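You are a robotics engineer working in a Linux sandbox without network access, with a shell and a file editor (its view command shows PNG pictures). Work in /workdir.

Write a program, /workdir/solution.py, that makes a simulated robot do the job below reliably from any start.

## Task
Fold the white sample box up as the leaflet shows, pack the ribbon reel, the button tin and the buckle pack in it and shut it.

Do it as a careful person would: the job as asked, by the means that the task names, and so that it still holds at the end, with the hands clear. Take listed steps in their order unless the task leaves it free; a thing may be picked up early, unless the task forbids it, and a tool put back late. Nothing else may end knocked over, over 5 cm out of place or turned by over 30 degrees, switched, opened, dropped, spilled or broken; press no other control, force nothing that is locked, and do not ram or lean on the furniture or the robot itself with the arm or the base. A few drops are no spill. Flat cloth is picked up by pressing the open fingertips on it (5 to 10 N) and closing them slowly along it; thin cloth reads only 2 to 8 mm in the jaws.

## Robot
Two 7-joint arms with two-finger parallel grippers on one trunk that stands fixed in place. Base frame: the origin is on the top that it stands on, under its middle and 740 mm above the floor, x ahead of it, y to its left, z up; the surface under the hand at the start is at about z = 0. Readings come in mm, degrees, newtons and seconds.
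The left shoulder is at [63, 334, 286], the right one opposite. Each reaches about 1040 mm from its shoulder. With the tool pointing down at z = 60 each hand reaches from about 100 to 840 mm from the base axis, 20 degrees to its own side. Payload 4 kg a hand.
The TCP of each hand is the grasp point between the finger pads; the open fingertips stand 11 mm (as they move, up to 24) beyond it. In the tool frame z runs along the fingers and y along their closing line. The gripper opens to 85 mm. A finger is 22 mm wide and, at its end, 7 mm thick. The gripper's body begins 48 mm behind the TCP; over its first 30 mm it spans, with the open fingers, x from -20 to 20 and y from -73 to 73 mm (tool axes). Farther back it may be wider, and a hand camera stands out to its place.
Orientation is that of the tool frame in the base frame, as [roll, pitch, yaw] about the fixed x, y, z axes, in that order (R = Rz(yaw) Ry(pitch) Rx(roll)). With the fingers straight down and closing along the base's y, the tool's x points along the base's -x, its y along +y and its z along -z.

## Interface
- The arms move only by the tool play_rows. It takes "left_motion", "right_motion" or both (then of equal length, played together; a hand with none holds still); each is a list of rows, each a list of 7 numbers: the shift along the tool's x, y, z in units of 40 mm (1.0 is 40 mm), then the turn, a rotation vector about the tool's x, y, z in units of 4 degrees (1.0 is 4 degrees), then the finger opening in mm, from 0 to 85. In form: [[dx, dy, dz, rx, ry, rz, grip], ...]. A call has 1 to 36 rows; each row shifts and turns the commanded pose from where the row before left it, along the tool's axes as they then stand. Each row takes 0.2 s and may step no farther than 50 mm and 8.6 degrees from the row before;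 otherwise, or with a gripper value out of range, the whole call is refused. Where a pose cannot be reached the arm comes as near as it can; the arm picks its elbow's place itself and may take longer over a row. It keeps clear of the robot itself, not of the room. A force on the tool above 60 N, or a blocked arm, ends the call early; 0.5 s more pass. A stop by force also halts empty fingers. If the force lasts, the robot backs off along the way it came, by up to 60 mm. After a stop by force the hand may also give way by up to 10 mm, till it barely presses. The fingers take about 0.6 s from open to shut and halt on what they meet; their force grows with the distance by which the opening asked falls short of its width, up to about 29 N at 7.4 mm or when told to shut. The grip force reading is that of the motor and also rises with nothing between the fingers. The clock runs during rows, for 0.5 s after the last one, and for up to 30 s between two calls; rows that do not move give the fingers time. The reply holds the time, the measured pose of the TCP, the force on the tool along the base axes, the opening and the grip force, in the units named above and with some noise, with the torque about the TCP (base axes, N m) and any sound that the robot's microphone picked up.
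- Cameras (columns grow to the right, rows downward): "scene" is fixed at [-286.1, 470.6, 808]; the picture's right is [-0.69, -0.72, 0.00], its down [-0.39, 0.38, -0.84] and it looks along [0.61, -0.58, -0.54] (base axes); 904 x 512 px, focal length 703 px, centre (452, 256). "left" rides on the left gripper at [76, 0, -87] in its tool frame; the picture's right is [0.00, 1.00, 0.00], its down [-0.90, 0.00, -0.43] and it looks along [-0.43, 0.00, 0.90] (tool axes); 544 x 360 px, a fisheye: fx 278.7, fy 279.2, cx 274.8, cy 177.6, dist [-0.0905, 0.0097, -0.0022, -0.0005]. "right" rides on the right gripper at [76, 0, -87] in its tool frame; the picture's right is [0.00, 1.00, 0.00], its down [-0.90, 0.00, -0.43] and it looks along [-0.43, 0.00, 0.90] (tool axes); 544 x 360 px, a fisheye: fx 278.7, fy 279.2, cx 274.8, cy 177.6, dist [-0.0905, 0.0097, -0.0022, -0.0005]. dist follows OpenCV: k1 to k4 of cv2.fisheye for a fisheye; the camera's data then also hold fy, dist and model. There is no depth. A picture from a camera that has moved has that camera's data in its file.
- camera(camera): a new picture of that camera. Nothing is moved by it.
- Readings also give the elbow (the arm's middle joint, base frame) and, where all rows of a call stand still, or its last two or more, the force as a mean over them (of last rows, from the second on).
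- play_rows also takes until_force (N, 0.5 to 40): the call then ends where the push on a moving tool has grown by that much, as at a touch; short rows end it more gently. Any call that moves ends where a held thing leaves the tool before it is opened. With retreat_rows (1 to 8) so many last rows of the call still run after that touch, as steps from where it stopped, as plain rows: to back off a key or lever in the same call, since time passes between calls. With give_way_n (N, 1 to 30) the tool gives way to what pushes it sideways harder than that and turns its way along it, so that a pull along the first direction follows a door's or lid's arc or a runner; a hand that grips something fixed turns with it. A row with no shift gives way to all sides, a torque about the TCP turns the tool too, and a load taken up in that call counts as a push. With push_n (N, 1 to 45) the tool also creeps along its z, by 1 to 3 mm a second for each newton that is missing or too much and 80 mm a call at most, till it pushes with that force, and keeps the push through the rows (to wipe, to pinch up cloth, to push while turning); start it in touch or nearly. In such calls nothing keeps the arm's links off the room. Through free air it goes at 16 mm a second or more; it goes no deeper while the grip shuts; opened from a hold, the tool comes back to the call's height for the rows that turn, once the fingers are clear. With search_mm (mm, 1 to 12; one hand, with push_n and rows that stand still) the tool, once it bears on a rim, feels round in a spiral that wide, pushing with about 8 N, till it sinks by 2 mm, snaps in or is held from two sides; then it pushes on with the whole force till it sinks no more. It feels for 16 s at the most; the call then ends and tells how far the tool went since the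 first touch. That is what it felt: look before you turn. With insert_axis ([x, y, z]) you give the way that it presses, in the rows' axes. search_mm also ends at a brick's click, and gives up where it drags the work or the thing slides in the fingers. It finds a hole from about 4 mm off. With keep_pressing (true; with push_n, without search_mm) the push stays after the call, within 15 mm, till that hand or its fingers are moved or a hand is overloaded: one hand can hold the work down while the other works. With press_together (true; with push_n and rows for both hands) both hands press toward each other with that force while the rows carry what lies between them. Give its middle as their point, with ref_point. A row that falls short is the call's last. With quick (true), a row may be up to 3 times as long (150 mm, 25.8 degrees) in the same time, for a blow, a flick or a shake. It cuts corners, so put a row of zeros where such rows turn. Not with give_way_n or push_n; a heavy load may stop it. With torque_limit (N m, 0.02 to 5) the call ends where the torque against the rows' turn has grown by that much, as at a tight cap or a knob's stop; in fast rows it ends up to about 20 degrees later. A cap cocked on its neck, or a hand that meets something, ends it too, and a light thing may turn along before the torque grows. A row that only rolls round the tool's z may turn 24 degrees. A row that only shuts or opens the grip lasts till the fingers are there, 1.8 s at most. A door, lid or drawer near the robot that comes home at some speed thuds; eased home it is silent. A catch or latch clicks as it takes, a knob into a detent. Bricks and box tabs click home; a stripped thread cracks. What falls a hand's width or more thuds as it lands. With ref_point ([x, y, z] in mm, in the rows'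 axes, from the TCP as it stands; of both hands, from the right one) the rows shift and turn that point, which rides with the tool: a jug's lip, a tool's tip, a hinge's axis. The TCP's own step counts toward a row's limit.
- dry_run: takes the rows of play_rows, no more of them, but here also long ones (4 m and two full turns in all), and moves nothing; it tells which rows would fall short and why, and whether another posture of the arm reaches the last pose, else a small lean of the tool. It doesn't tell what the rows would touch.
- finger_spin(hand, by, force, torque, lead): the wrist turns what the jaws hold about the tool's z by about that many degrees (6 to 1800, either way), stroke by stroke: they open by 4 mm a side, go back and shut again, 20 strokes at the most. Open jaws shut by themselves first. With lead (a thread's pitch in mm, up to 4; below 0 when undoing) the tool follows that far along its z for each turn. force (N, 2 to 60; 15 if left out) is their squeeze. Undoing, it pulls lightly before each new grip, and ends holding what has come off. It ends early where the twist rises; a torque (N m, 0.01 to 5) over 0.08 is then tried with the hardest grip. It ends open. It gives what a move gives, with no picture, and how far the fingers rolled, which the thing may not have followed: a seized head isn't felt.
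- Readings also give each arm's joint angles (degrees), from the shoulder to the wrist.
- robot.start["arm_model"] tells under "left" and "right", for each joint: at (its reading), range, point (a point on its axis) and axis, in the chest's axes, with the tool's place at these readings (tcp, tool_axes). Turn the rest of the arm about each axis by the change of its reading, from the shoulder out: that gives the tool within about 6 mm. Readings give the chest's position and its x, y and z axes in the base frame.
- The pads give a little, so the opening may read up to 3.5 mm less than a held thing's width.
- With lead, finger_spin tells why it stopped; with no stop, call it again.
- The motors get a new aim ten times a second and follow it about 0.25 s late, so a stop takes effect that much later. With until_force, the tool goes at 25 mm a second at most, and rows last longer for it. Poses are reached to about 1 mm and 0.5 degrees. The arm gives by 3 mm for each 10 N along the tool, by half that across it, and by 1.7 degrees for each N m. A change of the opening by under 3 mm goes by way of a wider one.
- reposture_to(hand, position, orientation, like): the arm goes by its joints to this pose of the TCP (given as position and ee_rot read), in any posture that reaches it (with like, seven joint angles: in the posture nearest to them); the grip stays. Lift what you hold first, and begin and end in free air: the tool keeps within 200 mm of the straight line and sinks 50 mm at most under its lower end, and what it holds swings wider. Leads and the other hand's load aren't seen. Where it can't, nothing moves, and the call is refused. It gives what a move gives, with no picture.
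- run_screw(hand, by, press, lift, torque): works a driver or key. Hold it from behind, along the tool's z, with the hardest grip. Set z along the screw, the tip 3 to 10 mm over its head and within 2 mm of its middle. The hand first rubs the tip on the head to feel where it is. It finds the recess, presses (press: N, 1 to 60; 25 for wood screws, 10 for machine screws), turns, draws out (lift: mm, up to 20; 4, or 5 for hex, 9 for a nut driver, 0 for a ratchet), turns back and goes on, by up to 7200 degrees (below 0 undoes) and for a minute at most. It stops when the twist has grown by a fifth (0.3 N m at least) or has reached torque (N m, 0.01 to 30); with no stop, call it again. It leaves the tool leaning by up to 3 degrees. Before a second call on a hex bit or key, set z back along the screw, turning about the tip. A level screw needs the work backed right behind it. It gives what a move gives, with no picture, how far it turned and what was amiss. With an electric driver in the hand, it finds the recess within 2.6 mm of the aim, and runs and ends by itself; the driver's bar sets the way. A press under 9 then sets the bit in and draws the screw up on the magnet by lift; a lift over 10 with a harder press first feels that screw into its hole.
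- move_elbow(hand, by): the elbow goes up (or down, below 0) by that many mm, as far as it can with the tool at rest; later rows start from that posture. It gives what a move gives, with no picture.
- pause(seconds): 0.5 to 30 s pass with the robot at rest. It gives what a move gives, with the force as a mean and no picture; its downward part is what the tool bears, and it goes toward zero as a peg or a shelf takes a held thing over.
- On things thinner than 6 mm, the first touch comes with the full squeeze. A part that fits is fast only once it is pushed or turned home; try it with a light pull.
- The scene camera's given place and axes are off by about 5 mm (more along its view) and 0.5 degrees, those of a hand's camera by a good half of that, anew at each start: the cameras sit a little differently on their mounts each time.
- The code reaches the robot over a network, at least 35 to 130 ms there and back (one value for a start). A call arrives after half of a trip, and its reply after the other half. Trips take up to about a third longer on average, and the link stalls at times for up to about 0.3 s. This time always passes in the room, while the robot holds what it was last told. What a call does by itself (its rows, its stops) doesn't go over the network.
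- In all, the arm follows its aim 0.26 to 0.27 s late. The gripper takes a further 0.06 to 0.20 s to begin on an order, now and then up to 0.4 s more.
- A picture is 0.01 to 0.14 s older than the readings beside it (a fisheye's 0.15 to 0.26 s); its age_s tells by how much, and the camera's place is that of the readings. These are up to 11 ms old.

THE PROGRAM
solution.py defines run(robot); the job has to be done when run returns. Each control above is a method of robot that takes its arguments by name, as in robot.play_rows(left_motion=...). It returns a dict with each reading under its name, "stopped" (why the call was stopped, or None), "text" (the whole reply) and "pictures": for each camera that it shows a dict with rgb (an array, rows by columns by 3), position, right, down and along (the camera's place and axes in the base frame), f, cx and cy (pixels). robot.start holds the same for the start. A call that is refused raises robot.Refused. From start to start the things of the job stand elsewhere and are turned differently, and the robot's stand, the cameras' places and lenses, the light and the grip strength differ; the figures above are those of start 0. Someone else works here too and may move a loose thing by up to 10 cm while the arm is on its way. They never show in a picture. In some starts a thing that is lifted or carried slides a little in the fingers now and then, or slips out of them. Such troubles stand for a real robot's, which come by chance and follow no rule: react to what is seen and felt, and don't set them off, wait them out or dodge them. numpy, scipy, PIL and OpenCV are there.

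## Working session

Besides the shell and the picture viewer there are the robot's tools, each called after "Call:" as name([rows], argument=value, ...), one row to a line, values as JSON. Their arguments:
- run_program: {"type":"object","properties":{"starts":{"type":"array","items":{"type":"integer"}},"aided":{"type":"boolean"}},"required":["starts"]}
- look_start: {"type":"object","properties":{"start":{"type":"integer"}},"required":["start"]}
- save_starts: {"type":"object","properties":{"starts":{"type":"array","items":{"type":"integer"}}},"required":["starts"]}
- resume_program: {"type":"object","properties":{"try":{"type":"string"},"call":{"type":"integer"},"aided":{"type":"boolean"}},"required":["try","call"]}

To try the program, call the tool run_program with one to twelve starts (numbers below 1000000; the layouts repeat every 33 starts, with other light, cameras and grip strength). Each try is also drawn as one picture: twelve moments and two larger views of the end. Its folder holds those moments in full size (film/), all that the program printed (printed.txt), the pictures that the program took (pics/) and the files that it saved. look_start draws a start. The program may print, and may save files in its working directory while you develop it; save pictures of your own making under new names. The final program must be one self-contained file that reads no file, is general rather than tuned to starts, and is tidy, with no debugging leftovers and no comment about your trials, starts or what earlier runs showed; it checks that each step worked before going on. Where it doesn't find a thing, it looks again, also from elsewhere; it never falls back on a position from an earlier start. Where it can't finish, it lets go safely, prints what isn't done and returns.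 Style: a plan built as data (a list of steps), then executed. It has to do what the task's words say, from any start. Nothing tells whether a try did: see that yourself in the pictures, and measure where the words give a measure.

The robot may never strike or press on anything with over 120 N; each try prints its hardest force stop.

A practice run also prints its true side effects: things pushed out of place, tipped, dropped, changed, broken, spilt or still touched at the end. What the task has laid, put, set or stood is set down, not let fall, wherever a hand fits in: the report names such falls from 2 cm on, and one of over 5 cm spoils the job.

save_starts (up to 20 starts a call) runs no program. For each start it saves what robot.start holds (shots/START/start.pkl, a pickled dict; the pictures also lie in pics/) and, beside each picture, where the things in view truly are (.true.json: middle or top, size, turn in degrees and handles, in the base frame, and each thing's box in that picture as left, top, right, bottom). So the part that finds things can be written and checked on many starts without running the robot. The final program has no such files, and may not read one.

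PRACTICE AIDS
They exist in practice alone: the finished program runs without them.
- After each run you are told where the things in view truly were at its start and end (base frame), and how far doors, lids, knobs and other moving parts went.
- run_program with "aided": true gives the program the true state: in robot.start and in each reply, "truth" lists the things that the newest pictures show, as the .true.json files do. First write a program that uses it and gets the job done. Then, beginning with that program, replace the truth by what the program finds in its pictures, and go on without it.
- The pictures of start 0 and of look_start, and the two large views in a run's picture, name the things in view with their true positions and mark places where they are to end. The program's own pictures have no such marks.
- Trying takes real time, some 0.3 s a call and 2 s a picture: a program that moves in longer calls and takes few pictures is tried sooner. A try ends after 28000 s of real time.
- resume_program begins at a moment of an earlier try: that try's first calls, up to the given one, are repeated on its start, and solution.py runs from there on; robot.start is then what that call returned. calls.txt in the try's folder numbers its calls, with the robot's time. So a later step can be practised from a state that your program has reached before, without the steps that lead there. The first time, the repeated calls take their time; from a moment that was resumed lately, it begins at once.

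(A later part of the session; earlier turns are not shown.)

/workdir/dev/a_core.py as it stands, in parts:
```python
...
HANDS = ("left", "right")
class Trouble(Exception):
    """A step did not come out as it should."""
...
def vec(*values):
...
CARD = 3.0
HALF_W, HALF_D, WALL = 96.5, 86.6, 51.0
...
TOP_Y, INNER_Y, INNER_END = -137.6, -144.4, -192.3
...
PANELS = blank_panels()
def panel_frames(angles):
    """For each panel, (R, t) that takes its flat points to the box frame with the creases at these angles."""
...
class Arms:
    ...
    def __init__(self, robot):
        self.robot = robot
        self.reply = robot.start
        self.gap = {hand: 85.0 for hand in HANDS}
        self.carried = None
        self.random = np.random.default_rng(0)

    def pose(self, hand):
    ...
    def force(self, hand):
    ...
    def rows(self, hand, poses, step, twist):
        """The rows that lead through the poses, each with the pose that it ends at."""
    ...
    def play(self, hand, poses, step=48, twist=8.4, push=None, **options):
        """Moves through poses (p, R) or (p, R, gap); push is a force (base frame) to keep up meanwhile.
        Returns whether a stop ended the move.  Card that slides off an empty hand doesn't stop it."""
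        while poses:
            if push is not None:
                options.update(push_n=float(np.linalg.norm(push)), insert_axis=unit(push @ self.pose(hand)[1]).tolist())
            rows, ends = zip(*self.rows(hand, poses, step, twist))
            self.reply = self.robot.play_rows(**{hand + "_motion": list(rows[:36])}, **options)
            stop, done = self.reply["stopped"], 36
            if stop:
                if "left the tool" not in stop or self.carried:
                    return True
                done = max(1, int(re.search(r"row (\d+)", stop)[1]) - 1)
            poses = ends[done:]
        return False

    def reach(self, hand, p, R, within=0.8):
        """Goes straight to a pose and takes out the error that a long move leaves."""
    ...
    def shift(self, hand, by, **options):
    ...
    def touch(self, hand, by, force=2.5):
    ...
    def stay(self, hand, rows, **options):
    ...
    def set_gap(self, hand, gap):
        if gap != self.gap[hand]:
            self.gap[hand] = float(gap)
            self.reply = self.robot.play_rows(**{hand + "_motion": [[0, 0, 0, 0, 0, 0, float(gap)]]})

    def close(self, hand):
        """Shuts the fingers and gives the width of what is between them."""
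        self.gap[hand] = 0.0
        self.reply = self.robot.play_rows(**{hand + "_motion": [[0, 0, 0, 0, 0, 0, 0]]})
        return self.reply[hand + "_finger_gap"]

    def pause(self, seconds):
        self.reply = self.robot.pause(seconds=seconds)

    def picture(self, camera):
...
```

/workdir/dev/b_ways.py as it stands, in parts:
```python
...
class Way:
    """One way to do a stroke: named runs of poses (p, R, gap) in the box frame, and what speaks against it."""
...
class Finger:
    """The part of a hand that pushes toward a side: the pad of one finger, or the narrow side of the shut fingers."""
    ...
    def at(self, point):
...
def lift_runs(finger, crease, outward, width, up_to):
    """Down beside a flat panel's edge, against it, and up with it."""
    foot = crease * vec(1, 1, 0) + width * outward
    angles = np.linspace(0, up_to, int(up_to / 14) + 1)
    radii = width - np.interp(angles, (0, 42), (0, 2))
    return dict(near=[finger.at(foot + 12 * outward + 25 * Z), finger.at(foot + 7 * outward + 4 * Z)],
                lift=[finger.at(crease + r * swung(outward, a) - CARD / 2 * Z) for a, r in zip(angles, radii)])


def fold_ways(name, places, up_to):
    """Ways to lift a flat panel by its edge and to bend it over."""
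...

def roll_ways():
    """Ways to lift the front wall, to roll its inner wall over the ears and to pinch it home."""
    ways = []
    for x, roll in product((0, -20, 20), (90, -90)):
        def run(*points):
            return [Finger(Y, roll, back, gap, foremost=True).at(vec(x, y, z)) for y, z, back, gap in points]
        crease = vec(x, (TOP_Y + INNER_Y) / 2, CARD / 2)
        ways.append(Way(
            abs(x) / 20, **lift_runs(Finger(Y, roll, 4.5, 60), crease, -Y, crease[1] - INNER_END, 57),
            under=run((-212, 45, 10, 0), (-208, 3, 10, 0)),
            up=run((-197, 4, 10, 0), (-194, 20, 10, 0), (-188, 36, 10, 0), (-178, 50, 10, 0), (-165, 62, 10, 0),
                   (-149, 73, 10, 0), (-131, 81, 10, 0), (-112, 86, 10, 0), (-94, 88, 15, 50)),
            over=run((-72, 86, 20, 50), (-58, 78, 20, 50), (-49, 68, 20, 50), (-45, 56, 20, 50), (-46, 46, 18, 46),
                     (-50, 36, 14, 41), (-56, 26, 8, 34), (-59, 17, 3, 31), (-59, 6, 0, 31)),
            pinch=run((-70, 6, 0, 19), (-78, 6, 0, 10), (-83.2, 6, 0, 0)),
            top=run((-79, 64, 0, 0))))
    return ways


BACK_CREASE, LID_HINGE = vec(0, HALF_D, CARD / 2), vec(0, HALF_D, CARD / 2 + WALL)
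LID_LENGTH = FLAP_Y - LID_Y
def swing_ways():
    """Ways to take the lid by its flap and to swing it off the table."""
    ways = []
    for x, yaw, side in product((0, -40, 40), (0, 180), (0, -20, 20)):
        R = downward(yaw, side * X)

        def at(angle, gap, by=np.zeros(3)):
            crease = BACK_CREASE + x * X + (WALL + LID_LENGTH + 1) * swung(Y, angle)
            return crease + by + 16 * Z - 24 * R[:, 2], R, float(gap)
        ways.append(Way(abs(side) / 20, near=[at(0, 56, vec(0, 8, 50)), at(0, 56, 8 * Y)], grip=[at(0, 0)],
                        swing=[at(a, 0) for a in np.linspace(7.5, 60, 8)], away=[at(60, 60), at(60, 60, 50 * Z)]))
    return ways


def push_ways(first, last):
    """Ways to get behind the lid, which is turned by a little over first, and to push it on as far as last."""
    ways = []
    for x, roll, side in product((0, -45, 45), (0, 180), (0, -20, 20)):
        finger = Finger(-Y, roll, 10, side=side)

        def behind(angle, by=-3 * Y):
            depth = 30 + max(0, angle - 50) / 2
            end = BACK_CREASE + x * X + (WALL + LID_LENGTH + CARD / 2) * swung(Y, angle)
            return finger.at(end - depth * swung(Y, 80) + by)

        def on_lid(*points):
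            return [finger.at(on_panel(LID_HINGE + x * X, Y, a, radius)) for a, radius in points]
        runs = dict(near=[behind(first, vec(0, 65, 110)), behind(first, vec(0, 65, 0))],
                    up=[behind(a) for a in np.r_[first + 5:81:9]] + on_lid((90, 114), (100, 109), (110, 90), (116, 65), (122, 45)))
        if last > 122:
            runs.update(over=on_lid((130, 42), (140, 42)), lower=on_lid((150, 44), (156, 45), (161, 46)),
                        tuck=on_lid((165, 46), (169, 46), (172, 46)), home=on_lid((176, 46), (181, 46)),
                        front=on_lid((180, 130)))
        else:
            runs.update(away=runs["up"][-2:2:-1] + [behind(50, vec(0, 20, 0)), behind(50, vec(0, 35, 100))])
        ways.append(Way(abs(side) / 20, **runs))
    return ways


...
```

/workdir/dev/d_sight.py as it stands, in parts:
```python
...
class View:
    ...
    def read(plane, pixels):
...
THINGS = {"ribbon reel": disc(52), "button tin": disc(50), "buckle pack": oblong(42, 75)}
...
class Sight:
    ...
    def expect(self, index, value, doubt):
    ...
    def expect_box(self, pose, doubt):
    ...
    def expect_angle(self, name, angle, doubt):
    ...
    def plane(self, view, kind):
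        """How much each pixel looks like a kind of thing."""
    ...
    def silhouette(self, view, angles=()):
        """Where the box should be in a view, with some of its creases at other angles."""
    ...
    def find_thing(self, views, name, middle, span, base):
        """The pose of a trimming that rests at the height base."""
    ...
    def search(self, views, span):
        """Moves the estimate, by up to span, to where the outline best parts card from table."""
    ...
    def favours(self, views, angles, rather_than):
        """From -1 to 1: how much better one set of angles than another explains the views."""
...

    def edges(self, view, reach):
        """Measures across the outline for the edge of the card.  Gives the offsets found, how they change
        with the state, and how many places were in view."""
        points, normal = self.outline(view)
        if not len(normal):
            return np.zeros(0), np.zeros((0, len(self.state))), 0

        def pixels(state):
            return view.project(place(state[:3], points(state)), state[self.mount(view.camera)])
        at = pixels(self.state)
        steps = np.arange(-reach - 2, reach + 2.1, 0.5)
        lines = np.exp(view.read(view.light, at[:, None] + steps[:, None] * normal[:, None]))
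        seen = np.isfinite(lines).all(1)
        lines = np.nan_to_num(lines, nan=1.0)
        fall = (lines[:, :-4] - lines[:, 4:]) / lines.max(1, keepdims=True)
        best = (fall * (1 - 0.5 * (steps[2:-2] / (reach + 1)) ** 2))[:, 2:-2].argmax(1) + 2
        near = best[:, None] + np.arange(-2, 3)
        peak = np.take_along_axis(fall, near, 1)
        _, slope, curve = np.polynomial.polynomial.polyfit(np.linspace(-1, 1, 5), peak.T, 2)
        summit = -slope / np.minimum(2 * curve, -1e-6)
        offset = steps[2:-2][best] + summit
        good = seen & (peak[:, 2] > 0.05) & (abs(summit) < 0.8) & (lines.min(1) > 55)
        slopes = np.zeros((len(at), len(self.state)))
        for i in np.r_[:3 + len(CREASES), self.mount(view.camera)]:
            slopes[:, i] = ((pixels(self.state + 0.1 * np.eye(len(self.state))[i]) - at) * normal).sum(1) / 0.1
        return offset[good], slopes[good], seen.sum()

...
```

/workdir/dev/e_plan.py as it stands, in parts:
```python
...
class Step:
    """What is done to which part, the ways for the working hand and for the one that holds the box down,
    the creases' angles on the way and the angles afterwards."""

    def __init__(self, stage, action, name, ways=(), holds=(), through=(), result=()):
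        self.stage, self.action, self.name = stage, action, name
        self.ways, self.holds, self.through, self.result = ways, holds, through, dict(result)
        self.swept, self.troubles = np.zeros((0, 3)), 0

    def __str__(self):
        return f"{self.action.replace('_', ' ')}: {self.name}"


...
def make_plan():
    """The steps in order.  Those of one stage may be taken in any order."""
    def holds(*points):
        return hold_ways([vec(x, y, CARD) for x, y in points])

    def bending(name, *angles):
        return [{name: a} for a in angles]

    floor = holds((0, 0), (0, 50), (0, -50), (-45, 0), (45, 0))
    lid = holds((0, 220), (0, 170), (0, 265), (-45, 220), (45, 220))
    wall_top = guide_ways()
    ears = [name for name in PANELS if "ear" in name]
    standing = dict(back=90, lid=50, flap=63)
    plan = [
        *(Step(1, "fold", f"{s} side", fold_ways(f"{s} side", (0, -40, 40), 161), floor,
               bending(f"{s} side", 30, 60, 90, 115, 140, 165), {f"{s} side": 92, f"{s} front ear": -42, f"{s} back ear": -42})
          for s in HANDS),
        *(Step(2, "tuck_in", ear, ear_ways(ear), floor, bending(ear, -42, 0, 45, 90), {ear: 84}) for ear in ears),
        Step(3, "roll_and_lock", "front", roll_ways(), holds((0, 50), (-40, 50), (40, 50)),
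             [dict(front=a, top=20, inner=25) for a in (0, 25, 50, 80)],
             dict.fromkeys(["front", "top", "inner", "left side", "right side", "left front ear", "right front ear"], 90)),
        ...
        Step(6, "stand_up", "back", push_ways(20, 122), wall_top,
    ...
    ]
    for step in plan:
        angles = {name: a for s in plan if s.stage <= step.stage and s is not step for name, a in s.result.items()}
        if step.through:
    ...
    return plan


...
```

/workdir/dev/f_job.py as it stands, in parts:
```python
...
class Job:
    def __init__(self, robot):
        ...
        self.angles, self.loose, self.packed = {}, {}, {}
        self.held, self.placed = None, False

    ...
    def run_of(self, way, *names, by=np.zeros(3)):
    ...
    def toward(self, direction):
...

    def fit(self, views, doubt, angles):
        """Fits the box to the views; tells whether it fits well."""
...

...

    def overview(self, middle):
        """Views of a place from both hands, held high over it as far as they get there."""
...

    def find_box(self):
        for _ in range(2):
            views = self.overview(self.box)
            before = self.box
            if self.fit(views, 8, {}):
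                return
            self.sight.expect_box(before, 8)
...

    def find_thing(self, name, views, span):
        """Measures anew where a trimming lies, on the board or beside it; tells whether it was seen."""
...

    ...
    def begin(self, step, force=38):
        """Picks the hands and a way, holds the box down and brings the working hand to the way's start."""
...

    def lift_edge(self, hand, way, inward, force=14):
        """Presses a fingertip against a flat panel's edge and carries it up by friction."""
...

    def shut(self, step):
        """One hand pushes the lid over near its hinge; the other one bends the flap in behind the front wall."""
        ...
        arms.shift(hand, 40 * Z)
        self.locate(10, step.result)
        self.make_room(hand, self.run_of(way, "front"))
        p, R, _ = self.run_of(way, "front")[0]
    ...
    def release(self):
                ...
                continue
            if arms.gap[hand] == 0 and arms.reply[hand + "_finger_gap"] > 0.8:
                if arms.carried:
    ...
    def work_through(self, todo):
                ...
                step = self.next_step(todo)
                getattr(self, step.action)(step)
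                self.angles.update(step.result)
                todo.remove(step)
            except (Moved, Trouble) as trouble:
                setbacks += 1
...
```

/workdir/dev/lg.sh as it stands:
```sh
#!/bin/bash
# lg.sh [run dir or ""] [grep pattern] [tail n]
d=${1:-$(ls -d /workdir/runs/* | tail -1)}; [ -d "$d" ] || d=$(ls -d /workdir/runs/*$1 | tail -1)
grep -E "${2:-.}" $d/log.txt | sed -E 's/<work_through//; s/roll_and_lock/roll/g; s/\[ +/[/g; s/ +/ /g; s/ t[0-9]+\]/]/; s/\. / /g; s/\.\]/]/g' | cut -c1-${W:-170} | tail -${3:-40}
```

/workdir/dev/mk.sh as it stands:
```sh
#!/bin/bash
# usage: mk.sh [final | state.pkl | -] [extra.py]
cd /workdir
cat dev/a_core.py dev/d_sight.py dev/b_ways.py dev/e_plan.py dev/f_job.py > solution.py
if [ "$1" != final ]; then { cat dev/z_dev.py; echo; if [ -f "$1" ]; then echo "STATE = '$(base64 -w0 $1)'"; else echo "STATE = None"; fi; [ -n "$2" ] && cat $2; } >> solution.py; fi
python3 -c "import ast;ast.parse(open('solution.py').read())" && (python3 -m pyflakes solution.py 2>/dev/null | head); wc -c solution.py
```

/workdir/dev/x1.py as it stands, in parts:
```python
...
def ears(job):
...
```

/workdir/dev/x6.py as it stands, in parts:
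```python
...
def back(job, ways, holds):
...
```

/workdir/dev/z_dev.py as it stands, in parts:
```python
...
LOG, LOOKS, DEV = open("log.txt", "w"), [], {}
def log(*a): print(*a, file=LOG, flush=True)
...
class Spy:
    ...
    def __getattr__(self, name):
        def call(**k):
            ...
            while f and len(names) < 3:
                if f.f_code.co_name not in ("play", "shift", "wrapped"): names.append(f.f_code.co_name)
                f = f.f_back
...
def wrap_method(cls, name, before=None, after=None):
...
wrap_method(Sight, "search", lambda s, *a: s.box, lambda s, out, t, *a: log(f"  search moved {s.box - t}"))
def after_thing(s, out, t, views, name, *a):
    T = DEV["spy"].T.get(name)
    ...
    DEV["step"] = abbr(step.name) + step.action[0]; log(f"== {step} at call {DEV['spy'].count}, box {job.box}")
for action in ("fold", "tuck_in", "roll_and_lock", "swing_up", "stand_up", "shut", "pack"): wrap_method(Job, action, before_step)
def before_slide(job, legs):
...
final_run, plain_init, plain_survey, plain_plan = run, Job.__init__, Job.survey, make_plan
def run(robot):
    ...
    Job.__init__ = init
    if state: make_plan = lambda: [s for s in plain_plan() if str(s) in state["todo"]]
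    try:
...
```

```bash
cd /workdir; W=200 dev/lg.sh "" . 60; ls runs | tail -15
```

```text
 [201] <lambda><lift_edge R[-21 -140 80.9] F[-1.3 -5.9 1.7] g62 H39 | inner=14 top=18 front=19
 [202] <lambda><lift_edge R[-20.1 -127.8 92.4] F[-0.3 0 0.6] g61 H38 | inner=-2 top=2 front=3
 [203] <lambda><lift_edge R[-20.7 -121.1 100.7] F[0.1 0.5 -0.5] g61 H38 | 
 [204] <lambda><lift_edge R[-21.5 -110.7 107.8] F[-0.3 0.2 -0.5] g61 H38 | 
 [205] <lambda><lift_edge R[-21.1 -131.2 133.4] F[0.4 0.2 -0.1] g61 H38 | 
 [206] <lambda><release R[-21 -131 133] F[-0.3 0 0.2] g61 H38 | 
 [207] <lambda><let_go L[-5.5 58.5 54.6] F[-0.2 0.2 1.1] g0 | 
 [208] <lambda><let_go L[-14.9 74.7 69.7] F[0.4 -0.5 -0.1] g0 | 
 [209] <lambda><park L[-43.2 177.1 390.1] F[0.3 -0.1 0.8] g0 | 
 [211] <lambda><park R[159.2 -129.7 299.3] F[-1 1.6 0 ] g61 | 
 fit@213 share 0.76 n621 moved[0.1 0.4 -0 ] sd[0.3 0.3 0.1] ERR[-0.1 -0.1 -0.1] 
 [214] <lambda><go L[-11.8 72.7 126.2] F[-0.9 -0.2 1.1] g0 | 
 fit@217 share 0.72 n483 moved[0 0.1 -0 ] sd[0.3 0.4 0.1] ERR[-0 -0 -0.1] 
 [218] <lambda><come_down L[-13.3 72.6 66.2] F[-0.4 0.5 -0.4] g0 | 
 [219] <lambda><reach L[-5 59.4 40.6] F[0.1 -0.2 -0.5] g0 | 
 [220] <lambda><touch L[-4.5 59.3 29.2] F[0.2 0.1 1.1] g0 touch | 
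 [221] <lambda><stay L[-4.5 59.2 28.6] F[0.8 -0.3 29.4] g0 H37 | 
 [222] <lambda><go R[-20.2 -175.6 136.5] F[-0.2 -0.6 -0.2] g61 H38 | 
 fit@225 share 0.74 n360 moved[0.4 -0.1 0.1] sd[0.3 0.3 0.1] ERR[0.4 -0.1 -0 ] 
 [226] <lambda><begin R[-20 -176.1 45.8] F[-0.2 -0.5 0.8] g61 H38 | 
 [227] <lambda><<lambda> R[-19.9 -169.8 26.7] F[0.1 -0 -0.2] g61 H39 | 
 [228] <lambda><<lambda> R[-20 -171.7 24.4] F[0 0.3 0.3] g61 H38 | 
 [229] <lambda><<lambda> R[-20 -171.5 24.5] F[0.5 1.1 0.2] g61 H38 | 
 [230] <lambda><<lambda> R[-20.7 -170.4 21.4] F[0.6 0.5 0.3] g61 H38 touch | 
 [231] <lambda><<lambda> R[-20.4 -163.1 20.7] F[0.4 -6.1 4.8] g61 H38 | 
 [232] <lambda><<lambda> R[-20.7 -162.1 20.3] F[-0.2 -11.7 5.1] g62 H39 | 
 [233] <lambda><<lambda> R[-20.6 -163.3 23.3] F[0.1 -1.9 -0.4] g60 H38 STOP stopped in row 1 (right hand): the held thing left the tool; the commanded pose is now the measured one | inner=-0
 [234] <lambda><<lambda> R[-20.8 -160.7 40.1] F[0.9 -5 -0.3] g60 H38 | inner=2 top=6 front=9
 [235] <lambda><<lambda> R[-20.5 -158 49.1] F[0.6 -5.9 -0.2] g61 H38 | inner=5 top=9 front=11
 [236] <lambda><<lambda> R[-20.5 -154.2 57.4] F[2.7 -6.4 0.6] g61 H39 | inner=7 top=11 front=14
 [237] <lambda><<lambda> R[-20.9 -147.8 70.2] F[1.1 -4.6 0.7] g60 H39 | inner=10 top=14 front=19
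 [238] <lambda><<lambda> R[-20.5 -140.4 80 ] F[0.6 -4.2 1.6] g60 H37 | front=24
 [239] <lambda><<lambda> R[-20.7 -130.2 92.5] F[-0.7 -2.5 0.2] g60 H38 | front=34 rs=87
 [240] <lambda><<lambda> R[-20.6 -120.4 101.2] F[0.9 -2 -0.1] g60 H38 | front=41 rfe=82
 [241] <lambda><<lambda> R[-20.6 -110 107.9] F[0.2 -3.3 2.8] g60 H38 | front=48 lfe=85
 [242] <lambda><roll R[-19.7 -93.8 109.3] F[0.7 -1.8 1.1] g60 H37 | front=59 rfe=85 ls=87 rs=85
 [243] <lambda><roll R[-20.2 -73.3 112.6] F[0.1 -2 0.9] g60 H38 | inner=7 top=12 front=73 lfe=88 rfe=87
 [244] <lambda><roll R[-20.5 -58.8 114 ] F[-0.9 -1.3 0.3] g50 H39 | inner=6 top=10 front=87 lfe=89 rfe=89
 [245] <lambda><roll R[-19.8 -47.1 114.7] F[-0.4 -3.9 0.5] g41 H40 | inner=11 top=17 front=91 rfe=91
 [246] <lambda><roll R[-20.4 -38.6 107.5] F[0.5 -3.7 1.9] g31 H38 | inner=13 top=36
 [247] <lambda><roll R[-20.4 -33.2 95.8] F[-0.9 -2 3.9] g24 H38 | top=56 lfe=92 rfe=94
 [248] <lambda><roll R[-20.1 -32.1 80.2] F[-1.2 1.1 4.3] g20 H38 | top=78 rs=88
 [249] <lambda><roll R[-19.9 -34.6 70.2] F[-1.8 1 3.6] g20 H38 | inner=12 top=94 front=88 lfe=90 rfe=90 ls=90 rs=90
 [250] pause<roll R[-19.8 -34.6 70.2] F[-1.6 1 2.9] g20 H39 | 
 [251] <lambda><roll R[-19.5 -93.1 137.7] F[0.1 -1 0.2] g20 H38 | inner=1 top=53 front=50 lfe=87 rfe=87
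 [252] <lambda><roll R[-21.1 -123.4 101 ] F[-0.5 0.4 0.6] g50 H38 | top=56 front=62
 [253] <lambda><roll R[-19.7 -102.8 97.4] F[0.8 -0.1 0 ] g50 H39 | top=61 front=72
 [254] <lambda><roll R[-19.9 -88.6 88.7] F[-0.9 -0.1 -0.1] g50 H38 | inner=3 top=69 front=78 lfe=89 rfe=89
 [255] <lambda><roll R[-19.5 -80.1 78.5] F[-1.8 0.6 1.4] g50 H38 | top=77 front=82
 [256] <lambda><roll R[-20.4 -75.1 67.3] F[0.3 -0.4 0.7] g50 H39 | inner=6 top=87 front=84
 [257] <lambda><roll R[-20.9 -74.5 60.4] F[-0 0.9 3 ] g46 H37 | top=95 front=86
 [258] <lambda><roll R[-21.1 -75.1 56.1] F[-1.1 2.2 5.9] g40 H38 | inner=18 top=97
 [259] <lambda><roll R[-19.2 -75.5 46.6] F[-1.3 2.2 5.4] g34 H38 | inner=40 front=88
 [260] <lambda><roll R[-18.8 -76.9 38.5] F[0.8 1.8 4.5] g31 H39 | inner=54
 [261] <lambda><roll R[-19.9 -76.3 33.9] F[0.6 2.8 4.5] g26 H39 | inner=62
 [262] <lambda><roll R[-20 -76 33.8] F[1.3 5.4 5.6] g24 H38 | inner=65 top=95
 [263] <lambda><roll R[-19.6 -81.3 34.8] F[-0.4 8 7.5] g14 H37 | inner=101 top=72
 [264] <lambda><roll R[-19.8 -83.4 34.3] F[2.9 5.6 12.9] g9 H39 | inner=107 front=90
 [265] set_gap<roll R[-19.8 -83.4 34.4] F[0.1 0.3 0 ] g30 H39 | inner=100 top=79
 [266] <lambda><roll R[-20.9 -89.1 95.7] F[0.2 0.2 0.1] g30 H38 | 
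048_start49
048_start50
048_start55
048_start64
049_start33
049_start36
050_start36
051_start36
052_start36
053_start36
054_start36
055_start36
056_start36
057_start36
058_start36
```

```bash
cd /workdir; grep -n "== " runs/049_start33/log.txt | cut -c1-150 | tail -12; awk '/== swing up/,0' runs/049_start33/log.txt | sed -E 's/<work_through//; s/\[ +/[/g; s/ +/ /g; s/ t[0-9]+\]/]/; s/\. / /g; s/\.\]/]/g' | cut -c1-190 | head -70
```

```text
155:== roll and lock: front at call 186, box [440.9 -85.4  60.3]
190:== roll and lock: front at call 227, box [437.8 -82.2  60.1]
222:== fold: right wing at call 263, box [437.2 -82.1  60.2]
247:== fold: left wing at call 292, box [437.  -81.1  60.5]
275:== fold: flap at call 324, box [435.9 -80.8  60.5]
303:== swing up: lid at call 356, box [437.2 -80.5  60.7]
326:== stand up: back at call 383, box [438.1 -80.8  60.6]
350:== stand up: back at call 413, box [439.4 -82.8  59.7]
372:== stand up: back at call 441, box [439.5 -82.3  59.3]
391:== stand up: back at call 462, box [439.2 -82.6  59. ]
411:== stand up: back at call 484, box [439.3 -82.3  59.1]
431:== stand up: back at call 506, box [439.2 -82.1  59.2]
== swing up: lid at call 356, box [437.2 -80.5 60.7]
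 [357] let_go<hold L[8.5 162.8 46.8] F[-0.1 -1 -0.1] g0 | 
 [358] let_go<hold L[20.2 136.4 63.2] F[-0.2 0.9 0.7] g0 | 
 [359] park<make_room L[235.2 154.7 299.8] F[-0.7 -0.8 0.7] g0 | 
 [360] go<hover R[1.2 -21.6 126.4] F[-0.9 -0.3 0.1] g0 | 
 fit@363 share 0.78 n628 moved[-1.1 -0.2 -0.1] sd[0.5 0.4 0.1] ERR[-0.8 1.2 -0.5] inner:92/85
 [364] come_down<hold R[-0.3 -19.2 68.4] F[0.5 -0.1 0.8] g0 | 
 [365] reach<come_down R[0.6 -19.6 38.7] F[-0.8 -0.1 0.6] g0 | 
 [366] touch<come_down R[0.2 -19.1 26.7] F[-0.5 0.2 0.7] g0 touch | 
 [367] stay<hold R[0.3 -19.1 26.3] F[-5.1 2.7 18.4] g0 H23 | 
 [368] hold<begin R[0.1 -19 26.3] F[0.6 -0.1 18 ] g0 H18 | 
 [369] go<hover L[-0.3 310 181.8] F[0.1 -0.5 0.5] g57 H22 | 
 fit@372 share 0.81 n532 moved[1.2 0.1 0.1] sd[0.4 0.4 0.1] ERR[0.4 1.4 -0.4] inner:93/85
 [373] begin<swing_up L[-0.3 309.2 91.8] F[-0 -0.1 0 ] g57 H21 | 
 [374] swing_up L[-0.4 309.6 41.4] F[0.3 0.1 0.5] g57 H21 | 
 [375] swing_up L[-0 300.8 41.8] F[0.6 -2.2 -0.4] g3 H22 | flap=89
 [376] close<swing_up L[-0 300.8 41.8] F[0.4 -2.8 0 ] g3 H22 | 
 [377] swing_up L[0.2 193.8 226.7] F[-0.3 -1.7 -3.3] g3 H22 | rbe=87 lid=8 flap=28 back=54
 [378] pause<swing_up L[0.3 193.7 226.8] F[-0 -1.1 -3.9] g3 H21 | 
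 [379] set_gap<swing_up L[0.2 193.8 227.3] F[0 -0 -0.4] g60 H22 | rbe=83 flap=57 back=14
 [380] swing_up L[0.2 194.2 277.6] F[-0.4 -0.2 -0.2] g60 H21 | lid=-3
 favours 0.60
 fit@383 share 0.73 n521 moved[0.7 -0.2 0 ] sd[0.6 0.5 0.1] ERR[1.1 1.2 0.6] back:8/14 lid:5/-3
== stand up: back at call 383, box [438.1 -80.8 60.6]
 [384] let_go<hold R[-5 -15.7 51.9] F[-0.2 -0.5 -0.7] g0 | 
 [385] let_go<hold R[-1.5 -16.6 71.9] F[-0 -0.8 0.2] g0 | 
 [386] go<hover R[-0.3 -109.3 177.4] F[-0.5 0.5 -0.1] g0 | 
 fit@389 share 0.63 n717 moved[-1 -0.2 -0.1] sd[0.5 0.4 0.1] ERR[1.1 1 0.5] lid:6/-3
 [390] come_down<hold R[0.2 -110.5 116.3] F[0.7 -0.5 0.7] g0 | 
 [391] reach<come_down R[-0.7 -93.4 92.3] F[0.8 -0.8 0.3] g0 | 
 [392] touch<come_down R[0.5 -92.8 76.7] F[-0.2 0.2 0.6] g0 touch | 
 [393] stay<hold R[0.8 -94.4 76 ] F[-2.7 0.6 15.2] g0 H19 | 
 [394] hold<begin R[0.8 -93.9 76.1] F[-0.5 0.6 18.9] g0 H19 | 
 [395] go<hover L[38.1 363.8 268.4] F[-0.2 -0.3 0.4] g0 H19 | 
 fit@398 share 0.62 n416 moved[0.6 -0.3 -0 ] sd[0.7 0.5 0.1] ERR[0.7 0.8 0.5] back:8/15
 [399] begin<stand_up L[37.8 364.6 178.8] F[0.3 -0.7 -0.5] g0 H19 | 
 [400] stand_up L[36.8 78 114.6] F[-0.7 -0.4 0.5] g0 H20 | back=20 rfe=91 box[442 -85 60]
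 [401] pause<stand_up L[36.6 78.2 115 ] F[0 0.1 0.1] g0 H19 | 
 [402] stand_up L[38 270.6 259.5] F[1 -0.5 0.3] g0 H19 | flap=72
 favours -0.66
!! stand_up: Trouble the back has not stayed where it should
 [406] release L[37.7 270.4 259.5] F[-0 0.1 0.3] g0 H18 | 
 [407] let_go<release R[-1.1 -92 102.7] F[0.3 -0.3 -0.8] g0 | 
 [408] let_go<release R[-1.5 -116.3 116.2] F[-0.7 -0.4 -0.3] g0 | 
 [409] park<overview L[169.1 151.9 390.7] F[0.3 -0.4 -0.9] g0 | 
 [411] park<overview R[8.1 -144.8 301.8] F[0.3 -0.4 -1 ] g0 | 
 fit@413 share 0.70 n710 moved[1.6 -1.5 -0.8] sd[0.4 0.4 0.2] ERR[-1.6 1.2 -0.3] inner:93/87 back:13/20 lid:7/-1 flap:52/72
== stand up: back at call 413, box [439.4 -82.8 59.7]
 [414] go<hover R[1 -110.5 175.1] F[-0.1 -0.5 0.2] g0 | 
 fit@417 share 0.71 n634 moved[-0.2 0.1 -0.1] sd[0.4 0.4 0.1] ERR[-1.8 1.3 -0.4] back:13/20 lid:8/-1
 [418] come_down<hold R[0.1 -110.3 117.3] F[-0.9 0.3 0.9] g0 | 
 [419] reach<come_down R[-0.8 -92.9 91.8] F[0.3 0.2 -0.2] g0 | 
 [420] touch<come_down R[-0.1 -92.4 77.8] F[-0.6 0.3 1.3] g0 touch | 
 [421] stay<hold R[0.1 -93.6 77.6] F[-3 0.9 15.2] g0 H19 | 
 [422] hold<begin R[0.1 -93 77.6] F[-0.4 0.6 20 ] g0 H20 | 
 [423] go<hover L[36.7 363.7 267.8] F[0.1 0.9 -0.6] g0 H20 | 
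 fit@426 share 0.53 n417 moved[1.8 -0.4 0.3] sd[0.7 0.5 0.2] ERR[0.1 0.9 -0.1] back:10/20 flap:52/72
 [427] begin<stand_up L[38.1 363.7 178.8] F[0.8 0 0.9] g0 H19 | 
 [428] stand_up L[36.5 79.7 115.4] F[0 2.1 2 ] g0 H20 | top=92 inner=88 rbe=90 lid=28 back=90
 [429] pause<stand_up L[36.5 79.6 115.8] F[0.3 2.1 1.4] g0 H20 | 
 [430] stand_up L[37.8 270.5 258.9] F[-0.3 -0.7 -0.1] g0 H20 | rbe=86 lid=11 lbe=86
 favours -0.15
!! stand_up: Trouble the back has not stayed where it should
 [434] release L[37.8 270.1 258.9] F[0 -0.2 -0 ] g0 H20 | 
 [435] let_go<release R[-4.1 -90.3 103.4] F[0.9 0.2 -0.5] g0 | 
 [436] let_go<release R[-1.2 -110.5 118 ] F[0.2 0.8 0.1] g0 | 
 [437] park<overview L[86.9 83 390.8] F[0 0.1 -0.4] g0 | back=40
 [439] park<overview R[9.1 -141.1 299.8] F[0.3 -0.4 -0.3] g0 | 
 fit@441 share 0.55 n735 moved[-1.5 0.8 -0.6] sd[0.4 0.4 0.2] ERR[-1.5 1.7 0.3] flap:51/71
== stand up: back at call 441, box [439.5 -82.3 59.3]
```

```bash
cd /workdir; W=200 dev/lg.sh "" . 200 | head -32; grep -c "left the tool" runs/049_start3[36]/log.txt; grep -B3 "left the tool" runs/049_start33/log.txt | cut -c1-150 | head -40
```

```text
 [175] let_go<hold R[6.2 -62 40.8] F[0.5 -0.9 0.3] g0 | lfe=83 rfe=80 ls=89 lbe=84 rs=89 rbe=82 box[257 271 -41]
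 [176] let_go<hold R[2.7 -66 72.6] F[-0.7 0.6 -0.4] g0 | 
 [177] go<hover L[-12.5 72.3 126.5] F[-0.5 -0.5 0.6] g0 | 
 fit@180 share 0.83 n391 moved[-1.7 0.5 -0.4] sd[0.3 0.3 0.1] ERR[-0.2 -0.7 -0.1] 
 [181] come_down<hold L[-13.2 72.7 65.6] F[0.1 0.6 0.4] g0 | 
 [182] reach<come_down L[-5.6 59.1 41.2] F[0.4 -0.5 0.3] g0 | 
 [183] touch<come_down L[-5.6 58.7 29.3] F[-0.2 0.6 1.1] g0 touch | 
 [184] stay<hold L[-5.6 58.3 28.5] F[0.7 -0.5 29.3] g0 H38 | 
 [185] go<hover R[-19.3 -175.9 135.9] F[-1 -0.5 -0.2] g60 H39 | 
 [186] go<hover R[-21.1 -175.6 136 ] F[-0.7 -0.5 0.3] g60 H38 | 
 fit@189 share 0.83 n363 moved[0 0.2 0 ] sd[0.3 0.3 0.1] ERR[-0.2 -0.5 -0.1] 
 [190] begin<roll R[-18.7 -174.8 46.1] F[-0.3 -0.4 0.1] g60 H39 | 
 [191] <lambda><reach R[-19.7 -171.2 24.8] F[0.4 0.3 0.2] g60 H39 | 
 [192] <lambda><touch R[-20 -171.7 21.6] F[0.2 0.8 0.5] g60 H39 touch | 
 [193] <lambda><lift_edge R[-21 -163.5 20.8] F[-0.5 -5.6 5.4] g62 H39 | 
 [194] <lambda><lift_edge R[-21 -162.8 20.4] F[-0.3 -10 3.3] g62 H38 | 
 [195] <lambda><lift_edge R[-21 -162.4 20.2] F[0.3 -12.7 5.7] g63 H39 | 
 [196] <lambda><lift_edge R[-21.1 -162.1 28.7] F[-0 -12.9 -0.1] g63 H39 | inner=3 top=3 front=2
 [197] <lambda><lift_edge R[-21.1 -159.4 40.5] F[0.3 -11.5 2.2] g63 H38 | inner=8 top=8 front=3
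 [198] <lambda><lift_edge R[-21.2 -157 49.5] F[-0.2 -10 1.5] g63 H38 | inner=10 top=10 front=6
 [199] <lambda><lift_edge R[-21.1 -153.1 57.6] F[0.1 -10.2 3.4] g63 H39 | inner=12 top=13 front=8
 [200] <lambda><lift_edge R[-21 -148 69.5] F[-1.3 -8.4 2.2] g62 H38 | front=14
 [201] <lambda><lift_edge R[-21 -140 80.9] F[-1.3 -5.9 1.7] g62 H39 | inner=14 top=18 front=19
 [202] <lambda><lift_edge R[-20.1 -127.8 92.4] F[-0.3 0 0.6] g61 H38 | inner=-2 top=2 front=3
 [203] <lambda><lift_edge R[-20.7 -121.1 100.7] F[0.1 0.5 -0.5] g61 H38 | 
 [204] <lambda><lift_edge R[-21.5 -110.7 107.8] F[-0.3 0.2 -0.5] g61 H38 | 
 [205] <lambda><lift_edge R[-21.1 -131.2 133.4] F[0.4 0.2 -0.1] g61 H38 | 
 [206] <lambda><release R[-21 -131 133] F[-0.3 0 0.2] g61 H38 | 
 [207] <lambda><let_go L[-5.5 58.5 54.6] F[-0.2 0.2 1.1] g0 | 
 [208] <lambda><let_go L[-14.9 74.7 69.7] F[0.4 -0.5 -0.1] g0 | 
 [209] <lambda><park L[-43.2 177.1 390.1] F[0.3 -0.1 0.8] g0 | 
 [211] <lambda><park R[159.2 -129.7 299.3] F[-1 1.6 0 ] g61 | 
runs/049_start33/log.txt:0
runs/049_start36/log.txt:0
```

```bash
cd /workdir/dev; cp -r /workdir/dev /workdir/dev_bak_0810 2>/dev/null; python3 - <<'EOF'
import re
def sub(path, old, new, count=1):
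    s = open(path).read()
    assert s.count(old) >= 1, (path, old)
    if count == 1: assert s.count(old) == 1, (path, old, s.count(old))
    open(path, "w").write(s.replace(old, new))

# ---- core
sub("a_core.py", '''        self.carried = None
        self.random = np.random.default_rng(0)
''', '''        self.carried, self.clicks = None, 0
        self.random = np.random.default_rng(0)

    def call(self, control, **arguments):
        self.reply = getattr(self.robot, control)(**arguments)
        self.clicks += str(self.reply.get("heard")).count("click")
''')
sub("a_core.py", '''self.reply = self.robot.play_rows(**{hand + "_motion": list(rows[:36])}, **options)''', '''self.call("play_rows", **{hand + "_motion": list(rows[:36])}, **options)''')
sub("a_core.py", '''self.reply = self.robot.play_rows(**{hand + "_motion": [[0, 0, 0, 0, 0, 0, float(gap)]]})''', '''self.call("play_rows", **{hand + "_motion": [[0, 0, 0, 0, 0, 0, float(gap)]]})''')
sub("a_core.py", '''self.reply = self.robot.play_rows(**{hand + "_motion": [[0, 0, 0, 0, 0, 0, 0]]})''', '''self.call("play_rows", **{hand + "_motion": [[0, 0, 0, 0, 0, 0, 0]]})''')
sub("a_core.py", '''    def pause(self, seconds):
        self.reply = self.robot.pause(seconds=seconds)
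''', '''    def pause(self, hand, seconds):
        """Gives the mean force on a hand meanwhile."""
        self.call("pause", seconds=seconds)
        return vec(*self.reply[hand + "_mean force"])
''')

# ---- sight
sub("d_sight.py", '''    def edges(self, view, reach):''', '''    def likeliest(self, views, candidates):
        """Of some sets of the creases' angles, the one that best parts card from table; or none, if none is
        clearly better than the estimate."""
        planes = [np.nan_to_num(self.plane(view, "card")) for view in views] if candidates else []

        def score(angles):
            return sum(np.vdot(self.silhouette(view, angles), plane) for view, plane in zip(views, planes)) + 100 * (not angles)
        return max([{}, *candidates], key=score)

    def edges(self, view, reach):''')

# ---- ways
sub("b_ways.py", "angles = np.linspace(0, up_to, int(up_to / 14) + 1)", "angles = np.linspace(0, up_to, round(width / 12))")
s = open("b_ways.py").read()
a, b = s.index("def roll_ways():"), s.index("BACK_CREASE, LID_HINGE")
s = s[:a] + '''def front_run(x, roll, points, foremost=True):
    """Poses in which a pad is at points (y, z, lean back, gap) before or behind the front wall."""
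    return [Finger(Y, roll, back, gap, foremost=foremost).at(vec(x, y, z)) for y, z, back, gap in points]


def curl_ways():
    """Ways to lift the front wall by its far edge, to stand it up against the ears and to bend its top over them."""
    ways = []
    for x, roll in product((0, -20, 20), (90, -90)):
        def run(back, gap, *points):
            return front_run(x, roll, [(y, z, back, gap) for y, z in points], False)
        ways.append(Way(
            abs(x) / 20, **lift_runs(Finger(Y, roll, 4.5, 60), vec(x, -HALF_D, CARD / 2), -Y, -HALF_D - INNER_END, 50),
            down=run(4.5, 60, (-184, 57), (-209, 46), (-209, 110)),
            curl=run(10, 0, (-225, 70), (-215, 6), (-194, 6), (-188, 23), (-179, 40), (-167, 56), (-154, 71), (-138, 83),
                     (-118, 89), (-96, 92), (-72, 91), (-60, 82), (-53, 69), (-50, 55), (-50, 48)),
            away=run(10, 0, (-53, 69), (-72, 93), (-108, 115), (-150, 130))))
    return ways


def lock_ways():
    """Ways to roll the inner wall down between the fingers, to pinch it home and to press its tabs in.  The runs
    that lead to the pinch start from a wall that is curled, that has sprung open again, or that stands."""
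    ways = []
    for x, roll in product((0, -20, 20), (90, -90)):
        def run(*points, foremost=True):
            return front_run(x, roll, points, foremost)
        ways.append(Way(
            abs(x) / 20,
            curled=run((-150, 115, 10, 50), (-135, 80, 10, 50), (-112, 84, 12, 50), (-94, 87, 15, 50), (-72, 86, 20, 50),
                       (-58, 78, 20, 50), (-49, 68, 20, 50), (-45, 56, 20, 50), (-46, 46, 18, 46), (-50, 36, 14, 41),
                       (-56, 26, 8, 34), (-60, 17, 3, 30)),
            sprung=run((-140, 90, 25, 46), (-128, 40, 25, 46), (-108, 44, 25, 46), (-90, 46, 22, 46), (-89, 44, 8, 46),
                       (-89, 32, 0, 42), (-89, 22, 0, 32), foremost=False),
            standing=run((-64, 80, 0, 34), (-64, 20, 0, 34)),
            pinch=run((-64, 10, 0, 26), (-70, 8, 0, 19), (-78, 8, 0, 10), (-83.2, 8, 0, 0)),
            top=[front_run(at, roll, [(-79, 64, 0, 0)])[0] for at in (x, -45, 45)]))
    return ways


''' + s[b:]
open("b_ways.py", "w").write(s)
sub("b_ways.py", '''"""Ways to get behind the lid, which is turned by a little over first, and to push it on as far as last."""''', '''"""Ways to get behind the lid, which is turned by first or more, and to push it on as far as last."""''')
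sub("b_ways.py", "up=[behind(a) for a in np.r_[first + 5:81:9]]", "up=[behind(a) for a in np.r_[first:81:10]]")
sub("b_ways.py", "[behind(50, vec(0, 20, 0)), behind(50, vec(0, 35, 100))])", "[behind(40, vec(0, 20, 0)), behind(40, vec(0, 35, 100))])")
sub("b_ways.py", '''away=runs["up"][-2:2:-1]''', '''away=runs["up"][-2:3:-1]''')
sub("b_ways.py", "near=[behind(first, vec(0, 65, 110)), behind(first, vec(0, 65, 0))]", "near=[behind(first, vec(0, 50, 110)), behind(first, vec(0, 50, 0))]")

# ---- plan
sub("e_plan.py", '''    the creases' angles on the way and the angles afterwards."""

    def __init__(self, stage, action, name, ways=(), holds=(), through=(), result=()):
        self.stage, self.action, self.name = stage, action, name
        self.ways, self.holds, self.through, self.result = ways, holds, through, dict(result)
''', '''    the creases' angles on the way, the angles afterwards and those that the card may spring back to."""

    def __init__(self, stage, action, name, ways=(), holds=(), through=(), result=(), states=()):
        self.stage, self.action, self.name = stage, action, name
        self.ways, self.holds, self.through, self.result, self.states = ways, holds, through, dict(result), states
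''')
s = open("e_plan.py").read()
a, b = s.index("        Step(3, \"roll_and_lock\""), s.index("    ]\n    for step in plan:")
s = s[:a] + '''        Step(3, "curl", "front", curl_ways(), rear, rolling, dict(front=50, top=53, inner=0), front_states),
        Step(4, "lock", "front", lock_ways(), rear, rolling,
             square("front", "top", "inner", "left side", "right side", "left front ear", "right front ear"), front_states),
        *(Step(5, "fold", f"{s} wing", fold_ways(f"{s} wing", (0, -25, 25), 170), lid,
               bending(f"{s} wing", 30, 60, 90, 115, 140, 165), {f"{s} wing": 96}) for s in HANDS),
        Step(5, "fold", "flap", fold_ways("flap", (0, -40, 40), 150), lid, bending("flap", 30, 60, 90, 115, 140), {"flap": 84}),
        Step(6, "swing_up", "lid", swing_ways(), holds(*product((0, -45, 45), (-45, -20))),
             [dict(back=0.9 * a, lid=0.13 * a, flap=90 - a) for a in (15, 30, 45, 60)], dict(back=14, lid=-3, flap=57), lid_states),
        Step(7, "stand_up", "back", push_ways(10, 122), wall_top,
             [dict(back=b, lid=l) for b, l in ((30, 5), (52, 15), (75, 20), (90, 30))], dict(back=40, lid=11, flap=63), lid_states),
        *(Step(8 + i, "pack", name, states=lid_states) for i, name in enumerate(THINGS)),
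        Step(11, "shut", "lid", push_ways(40, 181), wall_top, [dict(back=75, lid=25), dict(back=90, lid=50, flap=63)],
             square("back", "lid", "flap", "left wing", "right wing", "left back ear", "right back ear"), lid_states),
''' + s[b:]
s = s.replace('''    standing = dict(back=90, lid=50, flap=63)
''', '''    rolling = [dict(front=a, top=15, inner=10) for a in (0, 25, 50, 80)]
    front_states = [dict(front=f, top=t, inner=i) for f, t, i in product((0, 8, 16, 24, 34, 50, 65), (0, 25, 53), (0, 25, 50))]
    front_states.append(square("front", "top", "inner"))
    lid_states = [dict(back=b, lid=l) for b in range(0, 89, 8) for l in range(-8, b + 9, 8)]
''').replace('''    floor = holds((0, 0)''', '''    def square(*names):
        return dict.fromkeys(names, 90)

    floor = holds((0, 0)''').replace('''    lid = holds((0, 220)''', '''    rear = holds((0, 50), (-40, 50), (40, 50))
    lid = holds((0, 220)''')
open("e_plan.py", "w").write(s)

# ---- job
s = open("f_job.py").read()
s = s.replace("self.held, self.placed = None, False", "self.held, self.placed, self.states = None, False, ()")
a, b = s.index("    def fit(self, views, doubt, angles):"), s.index("    def overview(self, middle):")
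s = s[:a] + '''    def expect(self, pose, doubt, angles):
        self.sight.expect_box(pose, doubt)
        for name, angle in angles.items():
            self.sight.expect_angle(name, angle, 12 if angle < -20 else 4)

    def fit(self, views, doubt):
        """Fits the box and its springy creases to the views.  If it doesn't fit well, all stays as it was."""
        sight = self.sight
        self.expect(self.box, doubt, self.angles)
        before, angles = (sight.state.copy(), sight.spread.copy()), self.angles | sight.likeliest(views, self.states)
        self.expect(self.box, doubt, angles)
        share, count = sight.fit(views)
        if share > 0.5 and count > 40:
            self.angles = angles
            return True
        sight.state, sight.spread = before
        return False

    def recognise(self, views, doubt, span):
        """Fits the box where it should be or, failing that, within span of there."""
        before = self.box
        if self.fit(views, doubt):
            return True
        self.sight.search(views, span)
        if self.fit(views, 5):
            return True
        self.sight.expect_box(before, doubt)
        return False

    def locate(self, doubt=4):
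        """Measures where the box is from where the hands are."""
        if not self.recognise(self.views(), doubt, 30 if self.held else 120):
            raise Trouble("the box is not to be seen as it should be")

    def confirm(self):
        """Looks at the box once more before a hand goes down to it."""
        before = self.box
        self.locate()
        if np.linalg.norm((self.box - before) * vec(1, 1, 4)) > 18:
            raise Moved

    def check(self, step, felt):
        """Looks whether the card stands as the step should leave it.  If it was felt to bend, less will do."""
        views, undone = self.views(), {name: self.angles.get(name, 0) for name in step.result}
        if self.sight.favours(views, step.result, undone) < (-0.5 if felt else 0.1):
            raise Trouble(f"the {step.name} has not stayed where it should")
        self.angles.update(step.result)
        self.fit(views, 4)

''' + s[b:]
a, b = s.index("    def find_box(self):"), s.index("    def find_thing(self, name, views, span):")
s = s[:a] + '''    def find_box(self):
        for _ in range(2):
            if self.recognise(self.overview(self.box), 8, 120):
                return

''' + s[b:]
a, b = s.index("    def lift_edge(self, hand, way, inward, force=14):"), s.index("    def shut(self, step):")
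s = s[:a] + '''    def lift_edge(self, hand, way, inward, force):
        """Presses a fingertip against a flat panel's edge and carries it up by friction."""
        arms, inward = self.arms, self.toward(inward)
        arms.reach(hand, *self.run_of(way, "near")[-1][:2])
        arms.touch(hand, -7 * Z, 2)
        arms.shift(hand, 12 * inward - 1.2 * Z, step=5)
        for _ in range(4):
            felt = arms.force(hand)
            missing = force + felt @ inward
            if missing < 2.5:
                break
            arms.shift(hand, min(missing / 2, 5) * inward + np.clip(felt[2] - 4, -3, 6) / 3.3 * Z)
        off = arms.pose(hand)[0] - self.run_of(way, "lift")[0][0]
        arms.play(hand, self.run_of(way, "lift", by=off + 1.5 * Z)[1:])

    def let_set(self, hand, way, step, seconds=3):
        """Keeps a crease bent until it has set, then lets it spring back and looks at it."""
        felt = np.linalg.norm(self.arms.pause(hand, seconds)) > 1
        self.arms.play(hand, self.run_of(way, "away"))
        self.check(step, felt)

    def fold(self, step):
        """Bends a panel well past upright, as it springs back."""
        hand, way = self.begin(step)
        self.lift_edge(hand, way, -PANELS[step.name][2], 14)
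        self.arms.play(hand, self.run_of(way, "over"))
        self.arms.play(hand, self.run_of(way, "over")[-1:])
        self.let_set(hand, way, step, 4)

    def tuck_in(self, step):
        arms = self.arms
        hand, way = self.begin(step)
        arms.play(hand, self.run_of(way, "near", "sweep"))
        felt = np.linalg.norm(arms.pause(hand, 3)[:2]) > 0.28
        arms.play(hand, self.run_of(way, "away"))
        self.check(step, felt)

    def curl(self, step):
        """Bends the front wall's lower crease first and its top one next, so that the inner one won't take all the bend."""
        arms = self.arms
        hand, way = self.begin(step)
        for _ in range(5):
            R, t = panel_frames(self.angles)["inner"]
            if (R @ (INNER_END * Y) + t)[2] > 20:
                break
            self.lift_edge(hand, way, Y, 9)
            arms.pause(hand, 3)
            arms.play(hand, self.run_of(way, "down"))
            self.locate()
        else:
            raise Trouble("the front wall's edge keeps slipping off the finger")
        arms.play(hand, self.run_of(way, "curl")[:1] * 3 + self.run_of(way, "curl"))
        self.let_set(hand, way, step, 4)

    def lock(self, step):
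        """Rolls the inner wall over the ears and presses it home till its two tabs click into the floor."""
        arms = self.arms
        hand, way = self.begin(step)
        arms.clicks = 0
        state = "standing" if self.angles["front"] > 80 else "sprung" if self.angles["top"] + self.angles["inner"] > 80 else "curled"
        if arms.play(hand, self.run_of(way, state), until_force=20):
            raise Trouble("the inner wall does not go down")
        arms.play(hand, self.run_of(way, "pinch"))
        arms.set_gap(hand, 30)
        arms.shift(hand, 60 * Z)
        for pose in self.run_of(way, "top"):
            arms.play(hand, [pose] * 3)
            arms.touch(hand, -15 * Z, 3)
            arms.stay(hand, 8, push=-22 * Z)
            arms.shift(hand, 20 * Z)
            if arms.clicks > 1:
                break
        arms.shift(hand, 40 * Z)
        self.check(step, arms.clicks > 0)

    def swing_up(self, step):
        """Bends the back wall's crease a little, so that a finger can get behind the lid."""
        arms = self.arms
        hand, way = self.begin(step, 22)
        arms.play(hand, self.run_of(way, "near"))
        arms.play(hand, self.run_of(way, "grip") * 2)
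        if not 0.8 < arms.close(hand) < 8:
            raise Trouble("the lid's flap is not in the fingers")
        arms.play(hand, self.run_of(way, "swing"))
        self.let_set(hand, way, step)

    def stand_up(self, step):
        """Pushes the back wall up against the ears."""
        hand, way = self.begin(step, 20)
        self.arms.play(hand, self.run_of(way, "near", "up"))
        self.let_set(hand, way, step)

''' + s[b:]
s = s.replace('''        self.locate(10, step.result)
''', '''        self.angles.update(step.result)
        self.locate(10)
''')
s = s.replace('''            if arms.gap[hand] == 0 and arms.reply[hand + "_finger_gap"] > 0.8:''', '''            if arms.reply[hand + "_finger_gap"] > arms.gap[hand] + 0.8:''')
s = s.replace('''                getattr(self, step.action)(step)
                self.angles.update(step.result)
''', '''                self.states = step.states
                getattr(self, step.action)(step)
''')
open("f_job.py", "w").write(s)
sub("b_ways.py", "away=[at(60, 60), at(60, 60, 50 * Z)]", "away=[at(60, 60)] * 5 + [at(60, 60, 50 * Z)]")

# ---- glue
s = open("z_dev.py").read()
s = s.replace('("play", "shift", "wrapped")', '("play", "shift", "wrapped", "call")').replace('"roll_and_lock", ', '"curl", "lock", ')
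s = s.replace('''def after_thing(''', '''def after_likely(s, out, t, views, cands):
    if cands: log("  likeliest", out, "true", {n: round(DEV["spy"].T[n]["now"]) for n in cands[0] if n in DEV["spy"].T})
wrap_method(Sight, "likeliest", None, after_likely)
def after_thing(''')
s = s.replace('''[s for s in plain_plan() if str(s) in state["todo"]]''', '''[s for s in plain_plan() if str(s) in state["todo"] or s.name == "front" and "roll and lock: front" in state["todo"]]''')
open("z_dev.py", "w").write(s)
EOF
cd /workdir; dev/mk.sh -; cat tmp/pl.sh; ls tmp | head -80
```

```text
98327 solution.py
#!/bin/bash
cd /workdir; export OMP_NUM_THREADS=1 OPENBLAS_NUM_THREADS=1
printf "%s\n" "$@" | timeout 570 xargs -P2 -n3 python3 tmp/t7.py 2>&1 | grep -v "^plan" | sort -n
col.png
col.py
col2.py
feas.py
leaf.png
leaf.py
maps.png
maps.py
o1.txt
o2.txt
pl.sh
plan0.png
plan1.png
plan10.png
plan14.png
plan16.png
plan17.png
plan2.png
plan22.png
plan3.png
plan31.png
plan5.png
plan9.png
ps.py
q.py
room0.pkl
room1.pkl
room10.pkl
room14.pkl
room16.pkl
room17.pkl
room2.pkl
room22.pkl
room3.pkl
room31.pkl
room5.pkl
room9.pkl
s36_174.pkl
sheet.png
sheet.py
t1.py
t2.py
t3.py
t4.py
t5.py
t6.py
t7.py
w
```

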